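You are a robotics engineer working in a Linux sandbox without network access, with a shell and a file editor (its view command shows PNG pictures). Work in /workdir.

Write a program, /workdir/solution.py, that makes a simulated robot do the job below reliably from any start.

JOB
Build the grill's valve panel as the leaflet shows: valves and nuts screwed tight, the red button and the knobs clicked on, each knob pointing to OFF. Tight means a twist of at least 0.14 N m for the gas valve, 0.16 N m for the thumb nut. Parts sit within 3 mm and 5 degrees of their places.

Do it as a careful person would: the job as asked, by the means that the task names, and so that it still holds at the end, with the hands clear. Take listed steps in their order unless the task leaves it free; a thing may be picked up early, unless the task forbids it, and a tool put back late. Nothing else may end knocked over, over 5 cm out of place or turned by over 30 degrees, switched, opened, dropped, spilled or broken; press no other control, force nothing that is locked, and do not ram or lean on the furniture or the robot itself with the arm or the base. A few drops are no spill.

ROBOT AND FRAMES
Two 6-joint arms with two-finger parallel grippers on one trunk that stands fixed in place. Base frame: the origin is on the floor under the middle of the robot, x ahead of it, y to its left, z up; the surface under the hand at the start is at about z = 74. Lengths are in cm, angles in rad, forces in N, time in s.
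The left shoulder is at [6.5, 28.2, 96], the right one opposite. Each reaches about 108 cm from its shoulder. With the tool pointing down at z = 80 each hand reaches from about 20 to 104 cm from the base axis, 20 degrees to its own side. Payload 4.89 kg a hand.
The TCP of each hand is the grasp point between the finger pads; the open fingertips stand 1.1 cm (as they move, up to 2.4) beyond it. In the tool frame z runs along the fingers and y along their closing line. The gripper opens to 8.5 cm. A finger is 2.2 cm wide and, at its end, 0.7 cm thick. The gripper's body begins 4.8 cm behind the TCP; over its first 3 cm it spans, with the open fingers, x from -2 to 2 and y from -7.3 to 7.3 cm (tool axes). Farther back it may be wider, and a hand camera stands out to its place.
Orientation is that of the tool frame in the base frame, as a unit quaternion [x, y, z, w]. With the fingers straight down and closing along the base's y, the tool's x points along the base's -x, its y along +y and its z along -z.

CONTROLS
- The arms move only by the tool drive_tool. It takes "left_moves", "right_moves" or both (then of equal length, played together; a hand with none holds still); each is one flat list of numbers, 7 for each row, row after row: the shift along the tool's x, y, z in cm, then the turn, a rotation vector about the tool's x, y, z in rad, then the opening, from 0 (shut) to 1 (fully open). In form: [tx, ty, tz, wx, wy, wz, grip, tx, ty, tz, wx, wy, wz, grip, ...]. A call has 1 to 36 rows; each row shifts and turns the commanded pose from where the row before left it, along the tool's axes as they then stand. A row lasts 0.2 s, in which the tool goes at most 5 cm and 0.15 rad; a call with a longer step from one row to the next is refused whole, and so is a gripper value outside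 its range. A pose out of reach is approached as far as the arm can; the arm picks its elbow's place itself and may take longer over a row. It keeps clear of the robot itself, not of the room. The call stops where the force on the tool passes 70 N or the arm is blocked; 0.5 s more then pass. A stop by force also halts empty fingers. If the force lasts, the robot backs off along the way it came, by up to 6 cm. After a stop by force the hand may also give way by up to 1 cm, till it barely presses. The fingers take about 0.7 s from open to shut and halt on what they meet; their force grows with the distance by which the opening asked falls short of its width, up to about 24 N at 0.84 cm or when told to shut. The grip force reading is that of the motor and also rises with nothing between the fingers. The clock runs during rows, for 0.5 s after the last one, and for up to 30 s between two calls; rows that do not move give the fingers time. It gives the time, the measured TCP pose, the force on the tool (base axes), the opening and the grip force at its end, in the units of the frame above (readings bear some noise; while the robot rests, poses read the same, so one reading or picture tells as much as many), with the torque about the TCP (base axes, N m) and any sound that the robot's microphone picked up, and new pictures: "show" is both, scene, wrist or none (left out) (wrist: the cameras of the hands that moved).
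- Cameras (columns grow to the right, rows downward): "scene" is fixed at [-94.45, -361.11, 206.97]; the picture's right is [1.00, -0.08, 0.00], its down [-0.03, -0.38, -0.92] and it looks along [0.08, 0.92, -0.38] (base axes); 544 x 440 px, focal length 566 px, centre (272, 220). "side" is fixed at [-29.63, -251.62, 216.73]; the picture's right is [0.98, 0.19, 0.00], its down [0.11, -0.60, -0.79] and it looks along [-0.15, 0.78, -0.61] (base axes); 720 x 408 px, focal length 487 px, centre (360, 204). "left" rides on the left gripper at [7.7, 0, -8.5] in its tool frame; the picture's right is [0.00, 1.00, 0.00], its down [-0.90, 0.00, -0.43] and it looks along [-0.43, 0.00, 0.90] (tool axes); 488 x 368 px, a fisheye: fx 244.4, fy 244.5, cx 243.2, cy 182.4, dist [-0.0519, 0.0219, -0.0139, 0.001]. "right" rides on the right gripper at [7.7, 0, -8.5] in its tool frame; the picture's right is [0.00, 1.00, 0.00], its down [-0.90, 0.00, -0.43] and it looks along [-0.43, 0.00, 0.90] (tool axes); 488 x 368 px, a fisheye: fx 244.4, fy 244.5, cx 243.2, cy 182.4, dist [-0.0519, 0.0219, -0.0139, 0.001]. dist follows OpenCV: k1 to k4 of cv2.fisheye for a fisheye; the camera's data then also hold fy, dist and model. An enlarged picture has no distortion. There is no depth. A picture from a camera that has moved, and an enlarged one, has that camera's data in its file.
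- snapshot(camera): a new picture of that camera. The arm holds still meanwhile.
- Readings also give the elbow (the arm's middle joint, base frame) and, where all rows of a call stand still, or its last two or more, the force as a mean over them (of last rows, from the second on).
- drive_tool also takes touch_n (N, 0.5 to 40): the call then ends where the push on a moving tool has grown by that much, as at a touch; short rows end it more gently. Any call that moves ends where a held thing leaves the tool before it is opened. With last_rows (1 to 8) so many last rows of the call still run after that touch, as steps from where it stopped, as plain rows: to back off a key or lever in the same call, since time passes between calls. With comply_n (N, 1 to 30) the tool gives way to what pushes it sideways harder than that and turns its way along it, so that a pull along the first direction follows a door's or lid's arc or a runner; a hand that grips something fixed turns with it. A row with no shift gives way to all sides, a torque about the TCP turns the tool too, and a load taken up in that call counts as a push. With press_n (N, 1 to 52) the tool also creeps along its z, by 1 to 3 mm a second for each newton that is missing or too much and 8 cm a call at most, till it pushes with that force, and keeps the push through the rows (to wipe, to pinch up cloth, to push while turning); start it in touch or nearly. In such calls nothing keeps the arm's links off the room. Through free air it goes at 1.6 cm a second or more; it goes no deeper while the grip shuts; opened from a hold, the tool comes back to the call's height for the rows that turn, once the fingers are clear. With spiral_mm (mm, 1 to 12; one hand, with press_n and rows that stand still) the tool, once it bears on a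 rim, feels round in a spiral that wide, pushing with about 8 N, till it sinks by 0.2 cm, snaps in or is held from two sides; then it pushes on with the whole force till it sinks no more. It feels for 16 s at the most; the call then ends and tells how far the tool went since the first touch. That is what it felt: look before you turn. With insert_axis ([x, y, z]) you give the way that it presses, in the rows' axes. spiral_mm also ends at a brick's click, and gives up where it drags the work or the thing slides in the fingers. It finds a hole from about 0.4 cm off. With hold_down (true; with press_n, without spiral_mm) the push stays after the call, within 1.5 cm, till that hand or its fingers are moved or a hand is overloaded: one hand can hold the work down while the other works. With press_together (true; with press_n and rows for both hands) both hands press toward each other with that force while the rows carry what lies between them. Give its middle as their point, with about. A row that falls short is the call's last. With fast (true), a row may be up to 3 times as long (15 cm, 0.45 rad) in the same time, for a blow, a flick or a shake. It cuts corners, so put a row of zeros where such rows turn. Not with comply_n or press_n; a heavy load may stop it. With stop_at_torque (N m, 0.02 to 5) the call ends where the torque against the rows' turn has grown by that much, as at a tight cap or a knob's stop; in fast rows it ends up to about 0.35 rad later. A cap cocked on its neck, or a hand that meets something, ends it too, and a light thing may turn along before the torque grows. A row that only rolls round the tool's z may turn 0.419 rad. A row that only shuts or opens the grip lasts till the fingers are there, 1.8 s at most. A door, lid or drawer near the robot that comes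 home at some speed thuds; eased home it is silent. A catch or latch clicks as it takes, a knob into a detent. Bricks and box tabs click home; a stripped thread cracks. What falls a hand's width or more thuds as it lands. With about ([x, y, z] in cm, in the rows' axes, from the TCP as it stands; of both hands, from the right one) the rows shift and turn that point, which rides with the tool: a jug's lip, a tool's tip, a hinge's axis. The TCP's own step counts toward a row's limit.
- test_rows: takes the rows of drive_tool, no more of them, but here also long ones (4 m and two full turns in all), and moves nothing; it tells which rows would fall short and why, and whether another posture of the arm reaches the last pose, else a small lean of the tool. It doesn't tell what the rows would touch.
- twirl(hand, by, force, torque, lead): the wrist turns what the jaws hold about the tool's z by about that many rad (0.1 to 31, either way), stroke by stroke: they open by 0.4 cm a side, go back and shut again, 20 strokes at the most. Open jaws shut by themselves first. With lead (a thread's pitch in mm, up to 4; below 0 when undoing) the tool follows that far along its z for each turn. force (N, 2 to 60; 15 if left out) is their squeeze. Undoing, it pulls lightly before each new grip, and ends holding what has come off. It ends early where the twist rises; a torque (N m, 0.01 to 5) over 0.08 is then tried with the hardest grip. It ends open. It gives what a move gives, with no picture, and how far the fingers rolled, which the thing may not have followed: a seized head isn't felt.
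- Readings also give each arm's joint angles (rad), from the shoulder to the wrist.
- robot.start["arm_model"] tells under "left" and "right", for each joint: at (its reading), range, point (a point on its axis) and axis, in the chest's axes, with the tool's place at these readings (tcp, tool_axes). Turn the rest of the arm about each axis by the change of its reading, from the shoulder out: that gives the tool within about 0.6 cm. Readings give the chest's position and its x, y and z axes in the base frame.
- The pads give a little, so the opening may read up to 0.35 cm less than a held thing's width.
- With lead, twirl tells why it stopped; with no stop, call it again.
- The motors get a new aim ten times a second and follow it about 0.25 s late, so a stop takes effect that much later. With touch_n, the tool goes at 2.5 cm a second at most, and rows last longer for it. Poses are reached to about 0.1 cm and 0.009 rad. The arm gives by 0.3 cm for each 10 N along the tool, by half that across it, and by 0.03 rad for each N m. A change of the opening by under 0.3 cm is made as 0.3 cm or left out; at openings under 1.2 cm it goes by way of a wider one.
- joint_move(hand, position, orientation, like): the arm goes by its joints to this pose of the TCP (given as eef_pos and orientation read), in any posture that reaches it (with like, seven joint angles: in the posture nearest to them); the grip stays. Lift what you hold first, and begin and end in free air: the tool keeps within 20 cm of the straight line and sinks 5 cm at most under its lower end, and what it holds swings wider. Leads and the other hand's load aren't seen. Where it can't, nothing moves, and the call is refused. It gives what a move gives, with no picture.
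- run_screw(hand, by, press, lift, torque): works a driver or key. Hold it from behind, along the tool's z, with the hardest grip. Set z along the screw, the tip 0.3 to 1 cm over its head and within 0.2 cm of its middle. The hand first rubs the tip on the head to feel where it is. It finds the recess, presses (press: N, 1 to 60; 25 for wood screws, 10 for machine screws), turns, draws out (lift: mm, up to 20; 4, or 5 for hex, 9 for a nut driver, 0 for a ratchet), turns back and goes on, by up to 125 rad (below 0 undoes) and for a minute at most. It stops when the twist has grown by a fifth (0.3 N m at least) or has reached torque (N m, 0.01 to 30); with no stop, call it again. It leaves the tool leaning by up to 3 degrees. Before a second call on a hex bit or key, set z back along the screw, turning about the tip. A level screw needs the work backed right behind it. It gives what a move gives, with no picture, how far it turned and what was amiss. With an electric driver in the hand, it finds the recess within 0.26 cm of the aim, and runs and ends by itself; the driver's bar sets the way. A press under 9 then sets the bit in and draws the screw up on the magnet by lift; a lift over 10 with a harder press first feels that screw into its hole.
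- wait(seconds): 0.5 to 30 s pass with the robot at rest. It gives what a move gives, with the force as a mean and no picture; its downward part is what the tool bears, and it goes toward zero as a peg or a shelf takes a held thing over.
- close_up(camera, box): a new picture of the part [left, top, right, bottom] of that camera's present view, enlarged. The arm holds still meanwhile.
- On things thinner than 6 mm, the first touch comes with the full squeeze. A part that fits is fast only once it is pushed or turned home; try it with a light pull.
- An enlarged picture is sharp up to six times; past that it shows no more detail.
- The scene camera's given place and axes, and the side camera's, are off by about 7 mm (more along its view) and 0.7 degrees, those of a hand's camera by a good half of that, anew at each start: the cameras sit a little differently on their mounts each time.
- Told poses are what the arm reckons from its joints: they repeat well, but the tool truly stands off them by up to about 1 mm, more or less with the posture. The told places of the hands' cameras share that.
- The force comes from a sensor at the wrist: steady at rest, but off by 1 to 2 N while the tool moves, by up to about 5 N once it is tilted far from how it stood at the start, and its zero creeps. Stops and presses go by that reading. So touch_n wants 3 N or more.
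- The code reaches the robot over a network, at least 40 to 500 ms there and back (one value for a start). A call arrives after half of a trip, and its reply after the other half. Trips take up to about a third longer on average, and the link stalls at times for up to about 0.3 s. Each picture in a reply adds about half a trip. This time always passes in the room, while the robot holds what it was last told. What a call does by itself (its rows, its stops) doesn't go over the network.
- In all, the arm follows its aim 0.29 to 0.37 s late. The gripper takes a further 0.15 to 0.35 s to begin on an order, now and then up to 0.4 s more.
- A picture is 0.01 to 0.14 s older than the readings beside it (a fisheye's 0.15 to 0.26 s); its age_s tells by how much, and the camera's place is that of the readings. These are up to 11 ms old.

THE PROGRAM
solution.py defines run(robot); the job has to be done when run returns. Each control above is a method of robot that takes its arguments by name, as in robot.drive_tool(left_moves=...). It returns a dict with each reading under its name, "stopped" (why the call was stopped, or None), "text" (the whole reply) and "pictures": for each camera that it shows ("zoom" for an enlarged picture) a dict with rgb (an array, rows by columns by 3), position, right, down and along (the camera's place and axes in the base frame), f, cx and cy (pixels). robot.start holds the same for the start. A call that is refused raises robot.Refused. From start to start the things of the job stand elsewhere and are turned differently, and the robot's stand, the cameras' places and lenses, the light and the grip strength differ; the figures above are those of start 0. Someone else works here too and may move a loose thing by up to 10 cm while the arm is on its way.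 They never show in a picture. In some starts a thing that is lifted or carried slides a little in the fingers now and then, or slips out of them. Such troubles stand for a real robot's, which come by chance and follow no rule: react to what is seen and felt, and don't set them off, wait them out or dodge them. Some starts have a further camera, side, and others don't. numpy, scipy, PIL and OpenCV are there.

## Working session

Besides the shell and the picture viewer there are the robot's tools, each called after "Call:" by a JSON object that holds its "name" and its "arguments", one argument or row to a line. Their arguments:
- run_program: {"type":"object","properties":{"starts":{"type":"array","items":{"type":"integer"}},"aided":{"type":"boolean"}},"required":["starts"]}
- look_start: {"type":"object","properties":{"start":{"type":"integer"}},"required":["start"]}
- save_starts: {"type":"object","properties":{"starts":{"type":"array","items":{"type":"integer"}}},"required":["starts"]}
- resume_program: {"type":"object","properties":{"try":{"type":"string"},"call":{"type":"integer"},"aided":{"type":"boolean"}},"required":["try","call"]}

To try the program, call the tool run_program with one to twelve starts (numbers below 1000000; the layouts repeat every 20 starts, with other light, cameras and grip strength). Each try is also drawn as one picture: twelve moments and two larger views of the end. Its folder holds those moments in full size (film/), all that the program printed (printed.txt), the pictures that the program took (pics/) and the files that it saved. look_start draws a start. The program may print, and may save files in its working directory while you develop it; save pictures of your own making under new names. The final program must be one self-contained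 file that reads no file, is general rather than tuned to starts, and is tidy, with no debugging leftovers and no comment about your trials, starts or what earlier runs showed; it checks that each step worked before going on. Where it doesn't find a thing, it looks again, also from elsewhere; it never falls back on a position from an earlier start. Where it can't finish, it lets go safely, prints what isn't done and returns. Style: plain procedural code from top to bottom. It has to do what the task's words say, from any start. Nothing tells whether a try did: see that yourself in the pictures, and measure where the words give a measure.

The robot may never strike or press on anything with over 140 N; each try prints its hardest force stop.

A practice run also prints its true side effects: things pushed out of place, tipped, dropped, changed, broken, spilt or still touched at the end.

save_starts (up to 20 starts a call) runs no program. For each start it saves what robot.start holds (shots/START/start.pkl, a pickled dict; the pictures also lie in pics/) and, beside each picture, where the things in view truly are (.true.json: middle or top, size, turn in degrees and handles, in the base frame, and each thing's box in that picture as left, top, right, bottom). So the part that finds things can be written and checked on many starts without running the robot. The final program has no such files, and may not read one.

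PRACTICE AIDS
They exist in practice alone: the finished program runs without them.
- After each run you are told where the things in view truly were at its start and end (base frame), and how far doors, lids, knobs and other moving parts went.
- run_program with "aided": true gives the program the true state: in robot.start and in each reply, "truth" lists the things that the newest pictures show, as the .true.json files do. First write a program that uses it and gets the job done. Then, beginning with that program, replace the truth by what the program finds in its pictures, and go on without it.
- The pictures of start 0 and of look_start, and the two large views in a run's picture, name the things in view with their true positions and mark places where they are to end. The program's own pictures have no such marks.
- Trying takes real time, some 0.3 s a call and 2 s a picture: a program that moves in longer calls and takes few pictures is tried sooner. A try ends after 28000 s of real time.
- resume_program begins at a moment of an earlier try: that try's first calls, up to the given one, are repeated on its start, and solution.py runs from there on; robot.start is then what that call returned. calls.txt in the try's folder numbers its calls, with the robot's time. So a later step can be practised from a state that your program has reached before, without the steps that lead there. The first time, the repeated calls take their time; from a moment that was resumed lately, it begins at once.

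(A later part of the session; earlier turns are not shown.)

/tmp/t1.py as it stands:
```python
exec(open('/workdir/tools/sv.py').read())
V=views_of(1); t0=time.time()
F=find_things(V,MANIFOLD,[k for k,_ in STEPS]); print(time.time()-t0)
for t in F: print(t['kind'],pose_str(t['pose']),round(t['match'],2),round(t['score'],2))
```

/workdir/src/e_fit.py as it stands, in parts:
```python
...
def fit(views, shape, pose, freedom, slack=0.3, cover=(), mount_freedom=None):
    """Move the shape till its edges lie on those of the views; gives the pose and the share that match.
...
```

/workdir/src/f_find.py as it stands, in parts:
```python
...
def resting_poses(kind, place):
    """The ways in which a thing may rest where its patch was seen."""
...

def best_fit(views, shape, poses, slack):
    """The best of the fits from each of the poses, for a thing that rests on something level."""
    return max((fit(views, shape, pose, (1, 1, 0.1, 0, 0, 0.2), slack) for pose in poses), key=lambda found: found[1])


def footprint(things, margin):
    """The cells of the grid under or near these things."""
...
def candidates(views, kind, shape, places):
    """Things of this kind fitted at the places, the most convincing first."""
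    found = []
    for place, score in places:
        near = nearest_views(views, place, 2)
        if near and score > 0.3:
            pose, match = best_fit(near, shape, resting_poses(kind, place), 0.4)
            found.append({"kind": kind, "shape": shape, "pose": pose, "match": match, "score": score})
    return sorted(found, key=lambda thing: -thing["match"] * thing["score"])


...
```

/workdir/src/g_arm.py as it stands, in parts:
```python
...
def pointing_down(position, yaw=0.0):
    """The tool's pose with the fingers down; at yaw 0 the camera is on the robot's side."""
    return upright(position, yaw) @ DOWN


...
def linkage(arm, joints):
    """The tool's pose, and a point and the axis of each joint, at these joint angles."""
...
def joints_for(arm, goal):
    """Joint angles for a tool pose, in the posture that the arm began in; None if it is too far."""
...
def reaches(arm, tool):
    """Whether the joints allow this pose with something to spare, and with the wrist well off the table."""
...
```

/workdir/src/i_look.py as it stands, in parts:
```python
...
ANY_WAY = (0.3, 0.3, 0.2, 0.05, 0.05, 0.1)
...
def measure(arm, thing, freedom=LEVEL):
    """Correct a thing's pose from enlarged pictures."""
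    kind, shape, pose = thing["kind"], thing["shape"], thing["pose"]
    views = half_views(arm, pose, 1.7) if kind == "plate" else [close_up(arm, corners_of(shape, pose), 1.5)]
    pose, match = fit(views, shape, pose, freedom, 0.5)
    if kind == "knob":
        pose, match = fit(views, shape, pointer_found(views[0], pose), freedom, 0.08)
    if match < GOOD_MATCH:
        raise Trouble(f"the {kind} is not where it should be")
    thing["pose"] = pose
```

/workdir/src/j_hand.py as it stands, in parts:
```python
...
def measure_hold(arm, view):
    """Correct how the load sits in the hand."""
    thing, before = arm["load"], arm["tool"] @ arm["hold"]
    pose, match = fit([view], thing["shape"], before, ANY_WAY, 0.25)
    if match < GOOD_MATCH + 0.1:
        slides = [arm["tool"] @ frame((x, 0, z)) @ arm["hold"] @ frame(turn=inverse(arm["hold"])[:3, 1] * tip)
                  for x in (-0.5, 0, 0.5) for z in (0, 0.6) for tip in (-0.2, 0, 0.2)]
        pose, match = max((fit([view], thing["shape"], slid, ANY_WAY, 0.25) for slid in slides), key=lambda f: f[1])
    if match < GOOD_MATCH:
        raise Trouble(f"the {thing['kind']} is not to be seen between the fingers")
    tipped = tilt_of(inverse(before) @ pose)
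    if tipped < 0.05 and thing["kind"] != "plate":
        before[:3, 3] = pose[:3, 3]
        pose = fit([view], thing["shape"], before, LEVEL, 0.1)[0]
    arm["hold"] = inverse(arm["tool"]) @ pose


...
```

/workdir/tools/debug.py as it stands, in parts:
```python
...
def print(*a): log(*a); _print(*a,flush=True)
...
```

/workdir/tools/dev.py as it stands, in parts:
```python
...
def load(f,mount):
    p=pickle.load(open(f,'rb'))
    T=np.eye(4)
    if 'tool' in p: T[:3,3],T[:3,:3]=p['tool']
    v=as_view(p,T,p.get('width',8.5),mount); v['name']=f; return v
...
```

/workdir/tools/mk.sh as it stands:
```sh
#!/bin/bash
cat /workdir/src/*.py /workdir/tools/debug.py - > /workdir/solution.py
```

```bash
cd /workdir; python3 - <<'E'
def sub(f,a,b):
    s=open(f).read(); assert a in s,(f,a); open(f,'w').write(s.replace(a,b))
sub('src/i_look.py','''    pose, match = fit(views, shape, pose, freedom, 0.5)
    if kind''','''    pose, match = best_fit(views, shape, resting_poses(kind, pose) if kind == "plate" else [pose], freedom, 0.5)
    if kind''')
sub('src/f_find.py','''def best_fit(views, shape, poses, slack):
    """The best of the fits from each of the poses, for a thing that rests on something level."""
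    return max((fit(views, shape, pose, (1, 1, 0.1, 0, 0, 0.2), slack) for pose in poses), key=lambda found: found[1])


''','')
sub('src/f_find.py','resting_poses(kind, place), 0.4)','resting_poses(kind, place), (1, 1, 0.1, 0, 0, 0.2), 0.4)')
s=open('src/e_fit.py').read().rstrip('\n')+'''


def best_fit(views, shape, poses, freedom, slack):
    """The best of the fits from each of the poses."""
    return max((fit(views, shape, pose, freedom, slack) for pose in poses), key=lambda found: found[1])


'''
open('src/e_fit.py','w').write(s)
sub('src/j_hand.py','max((fit([view], thing["shape"], slid, ANY_WAY, 0.25) for slid in slides), key=lambda f: f[1])','best_fit([view], thing["shape"], slides, ANY_WAY, 0.25)')
E
tools/mk.sh </dev/null; python3 /tmp/t1.py | head -3
```

```text
13.961999893188477
manifold [55.445 -2.019 74.412] yaw 98.50 tilt 0.00 0.66 0.75
plate [37.071 12.414 74.338] yaw -92.44 tilt 0.00 0.74 0.89
```

Call:
{"name": "run_program", "arguments": {
  "starts": [1,2,3,4]
}}

```text
start 1: the program ran to its end; ended at 1484 s after 417 calls; force stops 0; side effects: none; picture: runs/015_start1/film.png
truly, at the start (base frame, cm): gas manifold middle [55.4, -1.7, 78.7], turned 98.0 degrees; sealing washer middle [51.5, 21.5, 76.2], turned -102.0 degrees; sealing washer middle [57.2, 20.3, 76.2], turned -102.0 degrees; sealing washer middle [62.9, 19.1, 76.2], turned -102.0 degrees; fascia plate middle [37.1, 13.0, 74.8], turned -93.0 degrees; gas valve middle [49.2, 39.6, 75.3], turned 32.0 degrees; gas valve middle [37.5, 34.7, 75.3], turned 11.0 degrees; gas valve middle [58.2, 40.1, 75.3], turned -16.0 degrees; thumb nut middle [35.9, -19.7, 74.7], turned 111.0 degrees; thumb nut middle [41.4, -27.5, 74.7], turned 60.0 degrees;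 control knob middle [64.4, -20.8, 75.2], turned 159.0 degrees; control knob middle [56.6, -31.1, 75.2], turned 87.0 degrees; control knob middle [75.4, -23.0, 75.2], turned -176.0 degrees; spark button middle [39.3, -14.0, 74.9], turned -40.0 degrees; leaflet middle [80.1, 10.5, 87.3], turned -89.0 degrees; peg board middle [57.2, 20.3, 75.3], turned -102.0 degrees
truly, at the end (base frame, cm): gas manifold middle [55.6, -1.4, 78.7], turned 94.0 degrees; fascia plate middle [55.6, -1.5, 81.2], turned 93.0 degrees; gas valve middle [55.7, -3.8, 81.4], turned 39.0 degrees; gas valve middle [56.1, -10.2, 81.4], turned -27.0 degrees; gas valve middle [55.3, 2.5, 81.4], turned -11.0 degrees; thumb nut middle [54.7, 12.1, 82.8], turned 86.0 degrees; thumb nut middle [56.4, -15.0, 82.8], turned -26.0 degrees; control knob middle [56.1, -10.2, 83.6], turned 94.0 degrees; control knob middle [55.7, -3.8, 83.6], turned 94.0 degrees; control knob middle [55.3, 2.5, 83.6], turned 95.0 degrees; spark button middle [54.9, 7.9, 83.3], turned -95.0 degrees; blueberry dish middle [41.0, 64.8, 76.6], turned -90.0 degrees; wire trivet middle [60.0, 64.3, 75.5], turned -90.0 degrees
Trying again: the button does not sit in its place.
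Trying again: no button is to be seen.
Trying again: no button is to be seen.
Trying again: no button is to be seen.
Not done: button

start 2: the program crashed; ended at 400 s after 150 calls; force stops 0; side effects: vp valve1 is still touched; picture: runs/015_start2/film.png
truly, at the start (base frame, cm): gas manifold middle [51.7, -2.2, 78.7], turned -97.0 degrees; sealing washer middle [40.6, 26.0, 76.2], turned -89.0 degrees; sealing washer middle [46.4, 26.2, 76.2], turned -89.0 degrees; sealing washer middle [52.2, 26.3, 76.2], turned -89.0 degrees; fascia plate middle [32.1, 1.2, 74.8], turned -87.0 degrees; gas valve middle [30.8, 25.2, 75.3], turned -41.0 degrees; gas valve middle [45.7, 33.8, 75.3], turned -13.0 degrees; gas valve middle [53.0, 36.8, 75.3], turned -144.0 degrees; thumb nut middle [60.4, -23.3, 74.7], turned 111.0 degrees; thumb nut middle [37.3, -32.5, 74.7], turned -82.0 degrees; control knob middle [39.8, -27.0, 75.2], turned -121.0 degrees; control knob middle [51.1, -23.3, 75.2], turned -151.0 degrees; control knob middle [40.6, -14.5, 75.2], turned 180.0 degrees; spark button middle [45.9, -29.0, 74.9], turned 128.0 degrees; leaflet middle [70.5, 2.3, 87.3], turned -92.0 degrees; peg board middle [46.4, 26.2, 75.3], turned -89.0 degrees
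truly, at the end (base frame, cm): gas manifold middle [51.3, -2.1, 78.7], turned -99.0 degrees; sealing washer middle [51.6, 0.3, 78.8], turned -66.0 degrees; sealing washer middle [52.7, 6.6, 78.8], turned -38.0 degrees; sealing washer middle [50.7, -6.0, 78.8], turned -68.0 degrees; fascia plate middle [32.1, 1.2, 74.8], turned -87.0 degrees; gas valve middle [30.8, 25.2, 75.3], turned -41.0 degrees; gas valve middle [45.6, 33.1, 89.5], turned 123.0 degrees; gas valve middle [52.7, 6.6, 81.4], turned 26.0 degrees; thumb nut middle [60.4, -23.3, 74.7], turned 111.0 degrees; thumb nut middle [37.3, -32.5, 74.7], turned -82.0 degrees; control knob middle [39.8, -27.0, 75.2], turned -121.0 degrees; control knob middle [51.1, -23.3, 75.2], turned -151.0 degrees; control knob middle [40.6, -14.5, 75.2], turned 180.0 degrees; spark button middle [45.9, -29.0, 74.9], turned 128.0 degrees; peg board middle [46.4, 26.2, 75.3], turned -89.0 degrees; wire trivet middle [55.0, 59.3, 75.5], turned -90.0 degrees
Trying again: the right hand stopped short: out of reach.
Trying again: the right hand stopped short: out of reach.
Trying again: the right hand stopped short: out of reach.
Trying again: the right hand stopped short: out of reach.
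Traceback (most recent call last):
  File "solution.py", line 1151, in run
    work({"arms": arms, "todo": list(STEPS), "assembly": MANIFOLD, "things": [], "spots": [], "surveys": 0}, robot)
    ~~~~^^^^^^^^^^^^^^^^^^^^^^^^^^^^^^^^^^^^^^^^^^^^^^^^^^^^^^^^^^^^^^^^^^^^^^^^^^^^^^^^^^^^^^^^^^^^^^^^^^^^^^^^^^^
  File "solution.py", line 1174, in work
    free_hand(bench, arm)
    ~~~~~~~~~^^^^^^^^^^^^
  File "solution.py", line 1139, in free_hand
    set_down(bench, arm, free_place(bench, arm, np.eye(4), grips))
    ~~~~~~~~^^^^^^^^^^^^^^^^^^^^^^^^^^^^^^^^^^^^^^^^^^^^^^^^^^^^^^
  File "solution.py", line 974, in set_down
    travel(bench, arm, shifted(place @ inverse(arm["hold"]), (0, 0, 2)))
    ~~~~~~^^^^^^^^^^^^^^^^^^^^^^^^^^^^^^^^^^^^^^^^^^^^^^^^^^^^^^^^^^^^^^
  File "solution.py", line 765, in travel
    move(arm, *stops, goal, rest=2)
    ~~~~^^^^^^^^^^^^^^^^^^^^^^^^^^^
  File "solution.py", line 658, in move
    raise Trouble(f"the {arm['side']} hand stopped short: {reply['stopped'] or 'out of reach'}")
<run_path>.Trouble: the right hand stopped short: out of reach

start 3: the program crashed; ended at 83 s after 39 calls; force stops 0; side effects: none; picture: runs/015_start3/film.png
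truly, at the start (base frame, cm): gas manifold middle [45.0, 9.1, 78.7], turned -98.0 degrees; sealing washer middle [42.4, 31.5, 76.2], turned -83.0 degrees; sealing washer middle [48.2, 32.3, 76.2], turned -83.0 degrees; sealing washer middle [53.9, 33.0, 76.2], turned -83.0 degrees; fascia plate middle [31.2, 15.2, 74.8], turned 85.0 degrees; gas valve middle [62.3, 46.3, 75.3], turned -8.0 degrees; gas valve middle [41.6, 41.5, 75.3], turned 111.0 degrees; gas valve middle [56.3, 24.3, 75.3], turned 175.0 degrees; thumb nut middle [43.2, -16.2, 74.7], turned 113.0 degrees; thumb nut middle [54.9, -21.7, 74.7], turned -17.0 degrees; control knob middle [33.1, -20.0, 75.2], turned 163.0 degrees; control knob middle [46.7, -22.2, 75.2], turned 5.0 degrees; control knob middle [47.2, -10.3, 75.2], turned -106.0 degrees; spark button middle [57.5, 4.5, 74.9], turned -13.0 degrees; peg board middle [48.2, 32.3, 75.3], turned -83.0 degrees; wire trivet middle [55.0, 69.3, 75.5], turned -90.0 degrees
truly, at the end (base frame, cm): gas manifold middle [45.0, 9.1, 78.7], turned -98.0 degrees; sealing washer middle [42.4, 31.5, 76.2], turned -83.0 degrees; sealing washer middle [48.2, 32.3, 76.2], turned -83.0 degrees; sealing washer middle [53.9, 33.0, 76.2], turned -83.0 degrees; fascia plate middle [31.2, 15.2, 74.8], turned 85.0 degrees; gas valve middle [62.3, 46.3, 75.3], turned -8.0 degrees; gas valve middle [41.6, 41.5, 75.3], turned 111.0 degrees; gas valve middle [56.3, 24.3, 75.3], turned 175.0 degrees; thumb nut middle [43.2, -16.2, 74.7], turned 113.0 degrees; thumb nut middle [54.9, -21.7, 74.7], turned -17.0 degrees; control knob middle [33.1, -20.0, 75.2], turned 163.0 degrees; control knob middle [46.7, -22.2, 75.2], turned 5.0 degrees; control knob middle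 [47.2, -10.3, 75.2], turned -106.0 degrees; spark button middle [57.5, 4.5, 74.9], turned -13.0 degrees; blueberry dish middle [36.0, 69.8, 76.6], turned -90.0 degrees; wire trivet middle [55.0, 69.3, 75.5], turned -90.0 degrees
Trying again: the right hand stopped short: out of reach.
Trying again: the right hand stopped short: out of reach.
Trying again: the right hand stopped short: out of reach.
Trying again: the right hand stopped short: out of reach.
Traceback (most recent call last):
  File "solution.py", line 1151, in run
    work({"arms": arms, "todo": list(STEPS), "assembly": MANIFOLD, "things": [], "spots": [], "surveys": 0}, robot)
    ~~~~^^^^^^^^^^^^^^^^^^^^^^^^^^^^^^^^^^^^^^^^^^^^^^^^^^^^^^^^^^^^^^^^^^^^^^^^^^^^^^^^^^^^^^^^^^^^^^^^^^^^^^^^^^^
  File "solution.py", line 1174, in work
    free_hand(bench, arm)
    ~~~~~~~~~^^^^^^^^^^^^
  File "solution.py", line 1145, in free_hand
    move(arm, raised(arm["aim"], HIGH))
    ~~~~^^^^^^^^^^^^^^^^^^^^^^^^^^^^^^^
  File "solution.py", line 658, in move
    raise Trouble(f"the {arm['side']} hand stopped short: {reply['stopped'] or 'out of reach'}")
<run_path>.Trouble: the right hand stopped short: out of reach

start 4: the program ran to its end; ended at 1428 s after 402 calls; force stops 0; side effects: none; picture: runs/015_start4/film.png
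truly, at the start (base frame, cm): gas manifold middle [52.3, -4.1, 78.7], turned -79.0 degrees; sealing washer middle [40.7, 16.5, 76.2], turned -90.0 degrees; sealing washer middle [46.5, 16.5, 76.2], turned -90.0 degrees; sealing washer middle [52.3, 16.5, 76.2], turned -90.0 degrees; fascia plate middle [32.9, 3.0, 74.8], turned -92.0 degrees; gas valve middle [56.7, 24.3, 75.3], turned 63.0 degrees; gas valve middle [46.0, 23.4, 75.3], turned 74.0 degrees; gas valve middle [61.0, 33.9, 75.3], turned -50.0 degrees; thumb nut middle [37.6, -30.7, 74.7], turned 116.0 degrees; thumb nut middle [41.2, -14.7, 74.7], turned 31.0 degrees; control knob middle [32.1, -18.5, 75.2], turned 39.0 degrees; control knob middle [50.9, -27.1, 75.2], turned -109.0 degrees; control knob middle [67.4, -32.5, 75.2], turned -113.0 degrees; spark button middle [32.8, -36.9, 74.9], turned -144.0 degrees; leaflet middle [74.0, 3.1, 87.3], turned -83.0 degrees; peg board middle [46.5, 16.5, 75.3], turned -90.0 degrees
truly, at the end (base frame, cm): gas manifold middle [52.0, -3.9, 78.7], turned -87.0 degrees; sealing washer middle [52.3, -7.9, 78.8], turned -177.0 degrees; sealing washer middle [51.4, 4.8, 78.8], turned -147.0 degrees; sealing washer middle [51.8, -1.5, 78.8], turned -62.0 degrees; fascia plate middle [52.0, -3.9, 81.2], turned -86.0 degrees; gas valve middle [51.9, -1.5, 81.4], turned 99.0 degrees; gas valve middle [52.2, -7.9, 81.4], turned 69.0 degrees; gas valve middle [51.5, 4.8, 81.4], turned -51.0 degrees; thumb nut middle [52.8, -17.5, 82.8], turned 85.0 degrees; thumb nut middle [51.2, 9.6, 82.8], turned 15.0 degrees; control knob middle [51.5, 4.8, 83.6], turned -87.0 degrees; control knob middle [52.2, -7.9, 83.6], turned -87.0 degrees; control knob middle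 [51.9, -1.5, 83.6], turned -87.0 degrees; spark button middle [52.6, -13.3, 83.3], turned 159.0 degrees; blueberry dish middle [36.0, 54.8, 76.6], turned -90.0 degrees; wire trivet middle [55.0, 54.3, 75.5], turned -90.0 degrees
Trying again: the left hand stopped short: out of reach.
Trying again: the button does not sit in its place.
Trying again: no button is to be seen.
Trying again: no button is to be seen.
Not done: button
```

```bash
cd /workdir; for i in 1 2 3 4; do echo "--- $i"; grep -E '^(>>|== mount|Trying)' runs/015_start$i/log.txt | cut -c1-120; done; du -sh runs/015_*
```

```text
--- 1
== mount washer -8.8 21:22:40
>> hold washer left [ 0.13  0.08 -2.37] y-0.1 t0.2 slid [-0.11  0.12  0.17]
>> gap washer 0.09
>> seat washer [ 0.17 -0.02  0.02] y-149.2 t0.3
== mount washer -2.4 21:23:11
>> hold washer left [ 0.04 -0.03 -2.29] y-0.0 t0.2 slid [-0.06 -0.05  0.06]
>> gap washer 0.17
>> seat washer [0.01 0.13 0.04] y-90.1 t0.4
== mount washer 4.0 21:23:23
>> hold washer left [ 0.09  0.03 -2.34] y0.2 t0.1 slid [-0.08  0.06  0.09]
>> gap washer 0.06
>> seat washer [-0.03  0.08 -0.01] y-120.0 t0.4
== mount valve -8.8 21:23:37
>> hold valve left [ 1.04  0.06 -1.7 ] y-95.3 t90.0 slid [0.04 0.08 0.05]
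>> hold valve left [ 1.51 -0.01 -2.56] y-179.3 t57.3 slid [-0.21  0.   -0.18]
>> hold valve left [-0.03  0.06 -3.14] y-150.3 t0.1 slid [0.03 0.04 0.01]
>> gap valve 0.52
>> seat valve [ 0.08  0.06 -0.  ] y117.4 t0.0
== mount valve -2.4 21:25:13
>> hold valve left [ 1.44 -0.09 -2.54] y179.7 t57.3 slid [-0.15 -0.1  -0.14]
>> hold valve left [ 0.01 -0.06 -3.06] y-150.0 t0.2 slid [-0.01  0.    0.05]
>> gap valve 0.58
>> seat valve [ 0.12 -0.08 -0.  ] y1.8 t0.1
== mount valve 4.0 21:26:31
>> hold valve left [ 1.43 -0.06 -2.53] y-179.9 t57.4 slid [-0.1  -0.03 -0.15]
>> hold valve left [-0.01  0.03 -3.09] y-150.3 t0.3 slid [-0.04  0.07 -0.01]
>> hold valve left [ 0.01  0.02 -3.09] y-150.4 t0.3 slid [-0.02 -0.01  0.  ]
>> gap valve 0.57
>> seat valve [ 0.02  0.03 -0.07] y74.4 t0.1
== mount plate 0 21:28:45
>> hold plate right [-0.03 -0.07 -2.24] y-179.9 t1.3 slid [ 0.04 -0.04 -0.03]
>> gap plate -0.01
>> seat plate [-0.05 -0.03 -0.02] y0.1 t0.0
== mount nut -13.6 21:29:08
>> hold nut right [ 0.01  0.04 -2.72] y-44.9 t0.3 slid [ 0.03  0.14 -0.07]
>> gap nut 0.56
>> seat nut [-0.06  0.05  0.02] y-120.3 t0.4
== mount nut 13.6 21:31:24
>> hold nut left [ 0.07 -0.01 -2.8 ] y0.2 t0.2 slid [-0.03  0.04  0.03]
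>> gap nut 0.52
>> seat nut [ 0.1   0.08 -0.03] y-111.3 t0.2
== mount knob -8.8 21:33:26
>> hold knob right [ 0.01 -0.04 -3.09] y165.3 t0.2 slid [-0.07 -0.01 -0.01]
>> gap knob 0.12
>> seat knob [ 0.02 -0.03 -0.03] y0.2 t0.1
== mount knob -2.4 21:33:49
>> hold knob right [ 0.02  0.02 -3.13] y120.0 t0.3 slid [-0.   -0.02  0.  ]
>> gap knob 0.08
>> seat knob [ 0.01 -0.01  0.  ] y0.0 t0.2
== mount knob 4.0 21:34:11
>> hold knob right [ 0.06 -0.04 -3.15] y179.3 t0.0 slid [-0.09 -0.04  0.01]
>> gap knob 0.06
>> seat knob [ 0.04  0.01 -0.03] y0.8 t0.2
== mount button 9.4 21:34:34
>> hold button left [ 0.04  0.08 -2.88] y1.3 t0.3 slid [-0.01  0.04  0.03]
>> gap button 0.19
>> seat button [0.13 0.07 0.34] y-148.3 t0.3
Trying again: the button does not sit in its place.
== mount button 9.4 21:35:17
Trying again: no button is to be seen.
== mount button 9.4 21:35:42
Trying again: no button is to be seen.
== mount button 9.4 21:36:06
Trying again: no button is to be seen.
--- 2
== mount washer -8.8 21:22:42
>> hold washer left [ 0.03 -0.04 -2.33] y0.0 t0.0 slid [-0.04 -0.09  0.06]
>> gap washer 0.07
>> seat washer [ 0.08 -0.07  0.09] y150.2 t0.7
== mount washer -2.4 21:23:00
>> hold washer left [ 0.11  0.02 -2.1 ] y-0.3 t0.3 slid [-0.09 -0.04 -0.09]
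>> gap washer 0.25
>> seat washer [-0.01 -0.12  0.11] y90.0 t0.2
== mount washer 4.0 21:23:13
>> hold washer left [ 0.05  0.02 -2.34] y-0.0 t0.3 slid [-0.    0.05  0.1 ]
>> gap washer 0.03
>> seat washer [ 0.06 -0.02  0.04] y119.5 t0.5
== mount valve -8.8 21:23:26
>> hold valve left [ 1.47  0.03 -2.69] y-179.7 t57.1 slid [-0.22  0.07 -0.02]
>> hold valve left [ 0.01 -0.07 -3.19] y149.5 t0.3 slid [-0.   -0.06  0.03]
>> gap valve 0.57
>> seat valve [-0.07 -0.04  0.02] y-177.5 t0.2
== mount valve -2.4 21:24:47
Trying again: the right hand stopped short: out of reach.
>> hold valve right [ 1.25  0.02 -2.71] y-180.0 t57.1 slid [ 0.01 -0.   -0.02]
Trying again: the right hand stopped short: out of reach.
>> hold valve right [ 1.28  0.07 -2.7 ] y180.0 t57.1 slid [-0.03  0.06 -0.01]
Trying again: the right hand stopped short: out of reach.
>> hold valve right [ 1.29  0.02 -2.69] y180.0 t57.0 slid [-0.   -0.06 -0.01]
Trying again: the right hand stopped short: out of reach.
>> hold valve right [ 1.3   0.09 -2.74] y179.9 t57.0 slid [-0.01  0.07  0.05]
--- 3
Trying again: the right hand stopped short: out of reach.
Trying again: the right hand stopped short: out of reach.
Trying again: the right hand stopped short: out of reach.
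Trying again: the right hand stopped short: out of reach.
--- 4
== mount washer -8.8 21:22:43
>> hold washer left [ 0.17 -0.06 -2.25] y-0.5 t0.3 slid [-0.16 -0.11  0.07]
>> gap washer 0.01
>> seat washer [-0.1  -0.02  0.02] y29.7 t0.8
== mount washer -2.4 21:23:00
>> hold washer left [ 0.06 -0.13 -2.37] y-0.1 t0.2 slid [-0.07 -0.09  0.15]
>> gap washer -0.08
>> seat washer [ 0.   -0.07 -0.02] y89.6 t0.7
== mount washer 4.0 21:23:11
>> hold washer right [-0.    0.15 -2.36] y-44.9 t0.5 slid [-0.04  0.13  0.15]
>> gap washer -0.00
>> seat washer [-0.14 -0.06 -0.02] y0.9 t0.9
== mount valve -8.8 21:23:45
>> hold valve left [ 1.45 -0.12 -2.77] y-180.0 t57.4 slid [-0.16 -0.13 -0.02]
>> hold valve left [ 0.09 -0.13 -3.14] y150.1 t0.2 slid [-0.13 -0.1   0.02]
>> gap valve 0.52
>> seat valve [-0.07  0.12 -0.02] y-146.4 t0.3
== mount valve -2.4 21:25:08
>> hold valve left [ 1.47 -0.   -2.83] y-179.4 t57.2 slid [-0.2   0.03  0.1 ]
>> hold valve left [ 0.01 -0.07 -3.18] y-89.6 t0.2 slid [-0.   -0.05  0.04]
>> gap valve 0.47
>> seat valve [-0.04 -0.07 -0.04] y-116.5 t0.1
== mount valve 4.0 21:26:33
>> hold valve left [ 1.42 -0.06 -2.79] y-179.8 t57.2 slid [-0.13 -0.03  0.08]
>> hold valve left [-0.03 -0.12 -3.12] y-90.3 t0.2 slid [ 0.02 -0.08  0.01]
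>> hold valve left [-0.04 -0.12 -3.52] y-90.3 t0.2 slid [ 0.01 -0.01  0.39]
>> gap valve 0.59
>> seat valve [-0.11 -0.17 -0.02] y-27.5 t0.2
== mount plate 0 21:28:34
>> hold plate right [-0.    0.02 -2.92] y179.9 t0.3 slid [-0.    0.01  0.68]
>> gap plate -0.07
>> seat plate [ 0.    0.02 -0.05] y0.3 t0.3
== mount nut -13.6 21:28:57
>> hold nut left [-0.08 -0.12 -2.73] y-0.7 t0.1 slid [ 0.04 -0.16 -0.05]
>> gap nut 0.58
>> seat nut [-0.04 -0.04  0.05] y55.4 t0.5
== mount nut 13.6 21:30:52
>> hold nut right [ 0.04  0.14 -2.75] y0.8 t0.1 slid [0.   0.16 0.05]
>> gap nut 0.45
>> seat nut [ 0.1  -0.02 -0.11] y127.3 t0.3
== mount knob -8.8 21:32:25
>> hold knob right [-0.    0.06 -3.1 ] y44.6 t0.0 slid [0.04 0.11 0.05]
>> gap knob 0.08
>> seat knob [-0.    0.01  0.04] y-0.2 t0.1
== mount knob -2.4 21:32:47
>> hold knob right [-0.01  0.07 -3.02] y-104.2 t0.0 slid [-0.03  0.04  0.01]
>> gap knob 0.10
>> seat knob [-0.    0.01 -0.02] y-0.4 t0.3
== mount knob 4.0 21:33:08
>> hold knob right [-0.01  0.04 -3.1 ] y-135.0 t0.1 slid [-0.03  0.02  0.05]
>> gap knob 0.06
>> seat knob [-0.02 -0.02 -0.02] y-0.6 t0.3
== mount button 9.4 21:33:29
Trying again: the left hand stopped short: out of reach.
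== mount button 9.4 21:33:56
>> hold button left [ 0.04 -0.07 -2.9 ] y0.0 t0.3 slid [-0.08 -0.1   0.16]
>> gap button 0.30
>> seat button [-0.1  -0.03  0.33] y30.9 t0.3
Trying again: the button does not sit in its place.
== mount button 9.4 21:34:43
Trying again: no button is to be seen.
== mount button 9.4 21:35:07
Trying again: no button is to be seen.
345M	runs/015_start1
127M	runs/015_start2
25M	runs/015_start3
345M	runs/015_start4
```

```bash
cd /workdir; awk '/== mount button/{c++} c==1' runs/015_start1/log.txt | head -28 | cut -c1-200; echo; awk '/== mount valve -2.4/{c++} /== mount plate/{c=0} c==1' runs/015_start4/log.txt | grep -E 'rolled|fit (assembly|manifold|stud)|>>|manifold' | cut -c1-220; for i in 1 4; do grep -E 'fit (assembly|manifold)' runs/015_start$i/log.txt | awk '{printf "%s ", $(NF-0)}' ; echo; done
```

```text
== mount button 9.4 21:34:34
   #338 t 1326.5 r [ 39.88 -53.95 107.91] y-0.2 t0.4 F [ 0.   0.6 -1.1] T [-0.1   0.   -0.03] w 4.03
   #339 t 1332.2 l [ 39.12 -14.01  83.06] y-0.2 t0.2 F [-1.2  0.5  0.4] T [-0.1  -0.16 -0.01] w 4.96
   fit button p082 0.83 [ 39.4  -14.02  74.08] y1.4 t0.0 moved [0.2  0.04 0.07] [0.  0.  1.3]
   #341 t 1333.8 l [ 39.38 -14.01  83.07] y1.5 t0.1 F [-1.1  0.4  0.2] T [-0.07 -0.16 -0.01] w 3.36
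   #342 t 1335.4 l [ 39.4  -13.95  79.93] y1.5 t0.1 F [-0.6  0.5  0.7] T [-0.08 -0.09  0.01] w 3.36
   #343 t 1336.4 l [ 39.38 -14.05  79.95] y1.5 t0.1 F [-0.8  0.4  0.1] T [-0.07 -0.11  0.01] w 3.36
   #344 t 1338.6 l [ 39.36 -14.08  76.93] y1.5 t0.2 F [-0.8  0.1  1. ] T [-0.01 -0.11  0.02] w 3.36
   #345 t 1340.5 l [ 39.39 -14.07  76.93] y1.5 t0.3 F [-1.3  0.4  0.5] T [-0.07 -0.18  0.02] w 1.89
   #346 t 1342.0 l [ 39.39 -14.08  79.93] y1.5 t0.3 F [-0.4  0.2 -0.6] T [-0.05 -0.08 -0.01] w 1.89
   #347 t 1346.1 l [55.63  6.91 88.04] y-56.2 t0.6 F [-0.6  0.5  0.4] T [-0.09 -0.09  0.  ] w 1.89
   fit button p083 0.83 [55.69  6.95 85.16] y-55.1 t0.7 moved [ 0.03  0.01 -0.03] [-0.   0.3  1.3]
   fit button p083 0.85 [55.7   6.95 85.16] y-54.9 t0.4 moved [ 0. -0. -0.] [-0.  -0.   1.4]
>> hold button left [ 0.04  0.08 -2.88] y1.3 t0.3 slid [-0.01  0.04  0.03]
   fit assembly p083 0.72 [55.71 -1.49 74.  ] y93.5 t0.0 moved [ 0.21  0.02 -0.1 ] [0. 0. 0.]
   fit pin p083 0.79 [55.12  7.89 74.  ] y93.5 t0.0 moved [-0.   -0.01  0.  ] [ 0.  0. -0.]
   #349 t 1348.2 l [55.06  7.86 86.4 ] y-56.2 t0.5 F [-0.1 -0.1  0.3] T [ 0.01 -0.01  0.02] w 1.89
   #350 t 1350.0 l [55.09  7.85 85.93] y-56.2 t0.5 F [-0.9  0.4  0.4] T [-0.02 -0.07  0.  ] w 1.89 stopped in row 6 (left hand): TOUCH; 
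   #351 t 1352.6 l [55.02  7.9  85.32] y-56.3 t0.5 F [-0.2  0.6  0.9] T [-0.03 -0.1  -0.02] w 1.89 the left tool went since the first touch: [-0.02, 0.01, -0.09] heard: snap stopped in row 6 (left han
>> gap button 0.19
   #352 t 1353.8 l [55.02  7.9  85.33] y-56.3 t0.6 F [-0.3  0.8  0.6] T [-0.02 -0.12 -0.02] w 1.89
   #353 t 1355.6 l [55.02  7.9  85.32] y-56.3 t0.6 F [-0.4  0.1  0.7] T [-0.04 -0.06  0.01] w 2.94
   #354 t 1357.5 l [55.03  7.88 89.37] y-56.3 t0.6 F [-0.9  0.1 -0.1] T [-0.03 -0.12 -0.02] w 2.94
   fit button p084 0.86 [55.04  8.02 82.59] y-54.7 t0.3 moved [-0.08  0.08  0.14] [0.  0.4 0.3]
>> seat button [0.13 0.07 0.34] y-148.3 t0.3
Trying again: the button does not sit in its place.
   #356 t 1359.6 l [ 55.01   7.9  105.97] y-56.3 t0.6 F [-1.2  0.2 -0.6] T [-0.05 -0.18  0.  ] w 2.94
   #357 t 1360.8 r [ 39.88 -53.94 107.92] y-0.2 t0.4 F [-0.2  0.3 -0.7] T [-0.06 -0.04 -0.02] w 4.03

>> hold valve left [ 1.47 -0.   -2.83] y-179.4 t57.2 slid [-0.2   0.03  0.1 ]
>> hold valve left [ 0.01 -0.07 -3.18] y-89.6 t0.2 slid [-0.   -0.05  0.04]
   fit assembly p042 0.64 [52.   -4.07 74.13] y-80.8 t0.0 moved [-0.15  0.03  0.01] [ 0.   0.  -1.4]
   fit stud p042 0.77 [51.52 -1.71 74.13] y-80.8 t0.0 moved [-0.09 -0.    0.  ] [ 0.  0. -0.]
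>> gap valve 0.47
   #148 t 486.8 l [51.47 -1.59 82.36] y-178.7 t0.3 F [-0.6  1.2 -0.4] T [-0.18 -0.1   0.  ] w 3.93 fingers rolled: 19.024 strokes: 7
   #149 t 524.5 l [51.55 -1.64 82.2 ] y-106.8 t0.3 F [-0.6  1.2  0. ] T [-0.18 -0.1   0.  ] w 3.93 fingers rolled: 5.323 strokes: 4 stopped: the twist at the wrist rose to the torque asked for
>> seat valve [-0.04 -0.07 -0.04] y-116.5 t0.1
>> hold valve left [ 1.42 -0.06 -2.79] y-179.8 t57.2 slid [-0.13 -0.03  0.08]
>> hold valve left [-0.03 -0.12 -3.12] y-90.3 t0.2 slid [ 0.02 -0.08  0.01]
   fit assembly p047 0.49 [51.9  -4.07 74.1 ] y-81.1 t0.0 moved [-0.1   0.01 -0.03] [ 0.   0.  -0.4]
   fit stud p047 0.82 [52.29 -8.04 74.1 ] y-81.1 t0.0 moved [-0.23 -0.02  0.  ] [ 0.  0. -0.]
   manifold [51.95 -4.06 74.07] y-83.3 t0.0 0.76 0.56
>> hold valve left [-0.04 -0.12 -3.52] y-90.3 t0.2 slid [ 0.01 -0.01  0.39]
   fit assembly p056 0.75 [51.84 -4.08 74.12] y-83.2 t0.0 moved [-0.11 -0.02  0.05] [0.  0.  0.1]
   fit stud p056 0.83 [52.28 -8.04 74.12] y-83.2 t0.0 moved [-0.03  0.02  0.  ] [ 0.  0. -0.]
>> gap valve 0.59
   #197 t 687.0 l [52.29 -7.88 82.84] y177.8 t0.9 F [-0.7  0.8 -0.1] T [-0.13 -0.1   0.  ] w 3.89 fingers rolled: 18.5 strokes: 7
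   #198 t 733.0 l [52.24 -7.87 82.73] y-19.8 t1.4 F [-0.7  1.1  0.1] T [-0.17 -0.1  -0.01] w 3.89 fingers rolled: 6.301 strokes: 5 stopped: the twist at the wrist rose to the torque asked for
>> seat valve [-0.11 -0.17 -0.02] y-27.5 t0.2
0.] -0.] -0.1] 0.] -0.7] -0.3] -0.] -1.1] 0.2] -0.] -0.] 0.2] -0.1] 0.] 
-0.1] 0.1] 0.1] -0.] -1.4] -0.4] 0.1] -3.4] -0.1] -0.1] -0.2] 0.2] 0.1] 0.1] 
```

```bash
cd /workdir; grep -B7 -m1 'Trying' runs/015_start2/log.txt | cut -c1-330; echo;  grep -B6 -m2 'Trying' runs/015_start3/log.txt | cut -c1-330; echo;  grep -B5 -m1 'Trying' runs/015_start4/log.txt | cut -c1-330
```

```text
   #128 t 364.6 r [45.39 33.77 83.07] y-12.9 t32.9 F [ 0.3 -1.5  0. ] T [0.16 0.05 0.11] w 4.44
   #129 t 366.1 r [45.38 33.76 79.63] y-12.9 t32.9 F [ 0.7 -1.6  0.5] T [0.19 0.12 0.11] w 4.39
   #130 t 367.1 r [45.48 33.76 79.66] y-12.9 t32.9 F [ 0.6 -1.8  0.4] T [0.21 0.09 0.12] w 4.44
   #131 t 369.2 r [45.49 33.75 76.7 ] y-12.9 t32.9 F [ 0.  -1.4  1.1] T [0.16 0.08 0.11] w 4.39
   #132 t 371.2 r [45.48 33.75 76.7 ] y-13.1 t32.9 F [-0.1 -1.6  0.9] T [0.18 0.07 0.12] w 2.95
   #133 t 372.8 r [45.47 33.74 79.72] y-12.9 t32.9 F [-0.7 -1.7  0.1] T [ 0.21 -0.01  0.14] w 2.95
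   #134 t 375.1 r [45.16 33.96 82.98] y31.5 t37.6 F [ 0.3 -1.   0. ] T [0.13 0.11 0.06] w 2.95 right hand out of reach, approached as far as the arm can: row 7 (row 7: the arm would meet the other arm; short by 0.0 cm and 0.07 rad)
Trying again: the right hand stopped short: out of reach.

   fit plate p016 0.85 [31.27 15.24 73.93] y84.6 t0.0 moved [0.52 0.17 0.02] [0.  0.  0.2]
   fit plate p010 0.84 [31.27 15.24 73.92] y84.6 t0.0 moved [ 0. -0. -0.] [ 0.  0. -0.]
   fit plate p012 0.84 [31.27 15.24 73.93] y84.6 t0.0 moved [ 0.  0. -0.] [ 0.  0. -0.]
   fit plate p014 0.84 [31.27 15.24 73.93] y84.6 t0.0 moved [-0.   -0.    0.01] [0. 0. 0.]
   fit plate p016 0.87 [31.28 15.24 73.92] y84.6 t0.0 moved [ 0.01 -0.   -0.  ] [ 0.  0. -0.]
   #31 t 72.7 r [24.11 15.07 99.28] y0.1 t28.7 F [ 0.6  0.  -1. ] T [ 0.    0.02 -0.02] w 8.52 right hand out of reach, approached as far as the arm can: row 4 (row 4: the arm would meet the other arm; short by 1.3 cm and 0.0 rad)
Trying again: the right hand stopped short: out of reach.
   #32 t 74.1 l [ 39.96  53.97 108.03] y0.0 t0.0 F [-0.3 -0.3  0.1] T [ 0.05 -0.04  0.  ] w 8.52
   #33 t 75.2 r [24.11 15.09 99.25] y0.1 t28.7 F [ 0.2  0.1 -1.1] T [-0.01 -0.04 -0.03] w 8.52 right hand out of reach, approached as far as the arm can: row 1 (row 1: the arm would meet the other arm; short by 3.7 cm and 0.0 rad)
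Trying again: the right hand stopped short: out of reach.

== state 12_320 call 320
== mount button 9.4 21:33:29
   #321 t 1265.8 r [ 40.24 -54.19 107.93] y0.5 t0.1 F [-0.2 -1.5 -0.2] T [ 0.22 -0.02  0.01] w 4.03
   #322 t 1266.9 r [ 40.   -54.02 108.03] y0.0 t0.1 F [-0.8 -1.9 -0.3] T [ 0.27 -0.12  0.  ] w 4.03
   #323 t 1273.4 l [ 33.27 -32.19  84.61] y0.3 t0.1 F [-1.5  0.9  1.2] T [-0.14 -0.22  0.  ] w 4.72 left hand out of reach, approached as far as the arm can: row 24 (row 24: the arm would meet the other arm; short by 0.6 cm and 0.0 rad)
Trying again: the left hand stopped short: out of reach.
```

```bash
cd /workdir; cat > /tmp/t2.py <<'E'
exec(open('/workdir/tools/dev.py').read())
b=pickle.load(open(glob.glob('runs/015_start4/state_12_320.pkl')[0],'rb'))
for a in b['arms']:
    m=a['model']; print(a['side'],a['chest']); 
    for k in m: print(k,np.round(m[k],2).tolist())
    j=joints_for(a,pointing_down((40,54*a['outward'],108))); print('park',j); print(linkage(a,j)[1])
L,R=b['arms']
for z in (77,85,106):
    j=joints_for(R,pointing_down((32.8,-36.9,z))); print(z,j,reaches(R,pointing_down((32.8,-36.9,z))), None if j is None else linkage(R,j)[1][4])
E
python3 /tmp/t2.py; ls runs/015_start4 | grep -v '^p0\|^p1' | head -30; grep -n -i "test_rows" -r runs/*/calls.txt | head -3
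```

```text
left [ 0.01 -0.   95.99]
at [0.2, 0.3, 0.0, 1.53, 1.82, 1.57, 0.2]
range [[-2.97, 2.97], [-1.66, 1.95], [0.0, 0.0], [0.03, 2.86], [-1.15, 4.76], [-2.97, 2.97], [-3.05, 3.05]]
point [[6.0, 42.0, 0.0], [3.2, 28.49, 0.0], [3.2, 28.49, 0.0], [18.01, 38.8, 40.65], [55.19, 31.1, 30.91], [52.61, 18.67, 30.91], [62.41, 16.65, 20.9]]
axis [[0.0, 0.0, -1.0], [0.2, 0.98, 0.0], [0.0, 0.0, 0.0], [0.2, 0.98, 0.0], [-0.2, -0.98, 0.0], [0.98, -0.2, -0.0], [-0.0, -0.0, 1.0]]
calls.txt
film
film.png
log.txt
pics
printed.txt
solution.py
state_00_43.pkl
state_01_57.pkl
state_02_71.pkl
state_03_89.pkl
state_04_121.pkl
state_05_152.pkl
state_06_201.pkl
state_07_224.pkl
state_08_247.pkl
state_09_266.pkl
state_10_284.pkl
state_11_301.pkl
state_12_320.pkl
state_12_343.pkl
state_12_379.pkl
state_12_399.pkl
runs/005_start0/calls.txt:40:40 80.1 s test_rowsTraceback (most recent call last):
  File "/tmp/t2.py", line 5, in <module>
    for k in m: print(k,np.round(m[k],2).tolist())
                        ~~~~~~~~^^^^^^^^
    return _wrapfunc(a, 'round', decimals=decimals, out=out)
    return _wrapit(obj, method, *args, **kwds)
    result = getattr(arr, method)(*args, **kwds)
numpy._core._exceptions._UFuncOutputCastingError: Cannot cast ufunc 'multiply' output from dtype('float64') to dtype('bool') with casting rule 'same_kind'
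```

View /workdir/runs/015_start4/film.png

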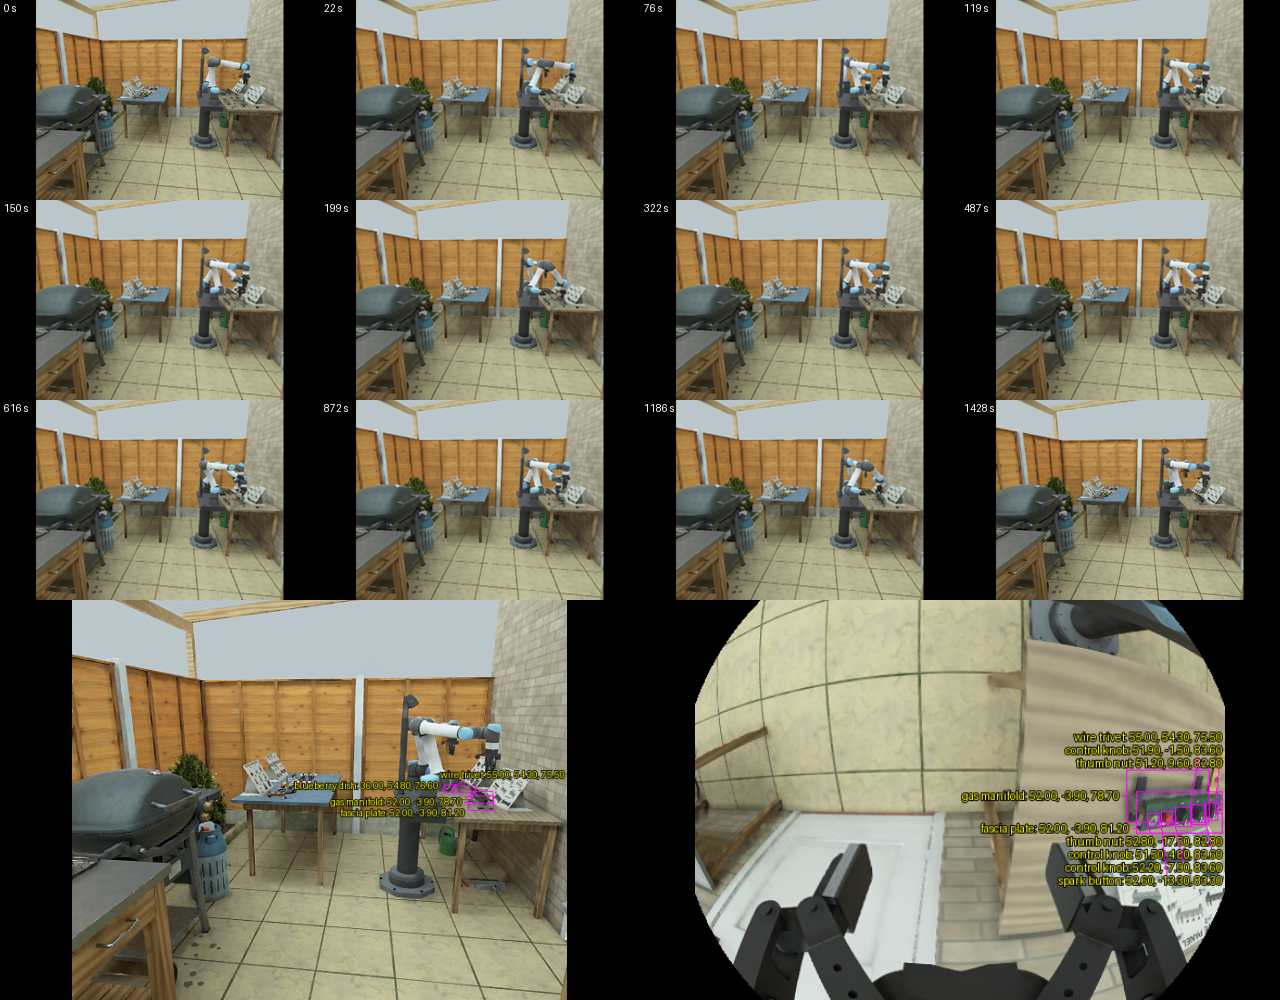

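```bash
cd /workdir; sed -i 's/for k in m: print(k,np.round(m\[k\],2).tolist())/for k in m: print(k,m[k] if k not in ("at","range","point","axis","tcp","tool_axes") else np.round(m[k],1).tolist())/' /tmp/t2.py; python3 /tmp/t2.py | tail -n +6; grep -i -A6 'rows' runs/005_start0/printed.txt | head -20 | cut -c1-400
```

```text
slides [False, False, False, False, False, False, False]
tcp [62.4, 16.7, 6.7]
tool_axes [[-1.0, 0.0, -0.0], [0.0, 1.0, 0.0], [0.0, 0.0, -1.0]]
park [-0.72  -0.376  0.     2.032  1.656  1.571 -0.72 ]
[[  6.01   42.     95.99 ]
 [ 15.109  31.629  95.99 ]
 [ 15.109  31.629  95.99 ]
 [ -5.25   31.187 135.53 ]
 [ 24.106  56.949 132.208]
 [ 32.476  47.404 132.208]
 [ 40.001  54.001 122.2  ]]
right [ 0.01 -0.   95.99]
at [0.1, -0.1, 0.0, 1.8, 1.7, 1.6, 0.1]
range [[-3.0, 3.0], [-1.7, 2.0], [0.0, 0.0], [0.0, 2.9], [-1.2, 4.8], [-3.0, 3.0], [-3.1, 3.1]]
point [[6.0, -42.0, 0.0], [5.1, -28.2, 0.0], [5.1, -28.2, 0.0], [2.1, -41.6, 42.3], [40.6, -39.1, 35.5], [39.8, -26.4, 35.5], [49.8, -25.8, 25.5]]
axis [[0.0, 0.0, 1.0], [-0.1, 1.0, 0.0], [0.0, 0.0, 0.0], [-0.1, 1.0, 0.0], [0.1, -1.0, 0.0], [-1.0, -0.1, -0.0], [0.0, -0.0, -1.0]]
slides [False, False, False, False, False, False, False]
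tcp [49.8, -25.8, 11.3]
tool_axes [[-1.0, 0.0, -0.0], [0.0, 1.0, -0.0], [0.0, -0.0, -1.0]]
park [-0.72  -0.376  0.     2.031  1.656  1.571 -0.72 ]
[[  6.01  -42.     95.99 ]
 [ 15.113 -31.631  95.99 ]
 [ 15.113 -31.631  95.99 ]
 [ -5.251 -31.188 135.524]
 [ 24.106 -56.953 132.202]
 [ 32.489 -47.406 132.202]
 [ 40.003 -54.001 122.2  ]]
77 [-0.326  0.037  0.     2.789  2.825  1.571 -0.326] False [ 19.263 -45.738 101.202]
85 [-0.326 -0.364  0.     2.677  2.313  1.571 -0.326] True [ 19.263 -45.738 109.202]
106 [-0.326 -0.642  0.     2.208  1.566  1.571 -0.326] True [ 19.263 -45.738 130.202]
```

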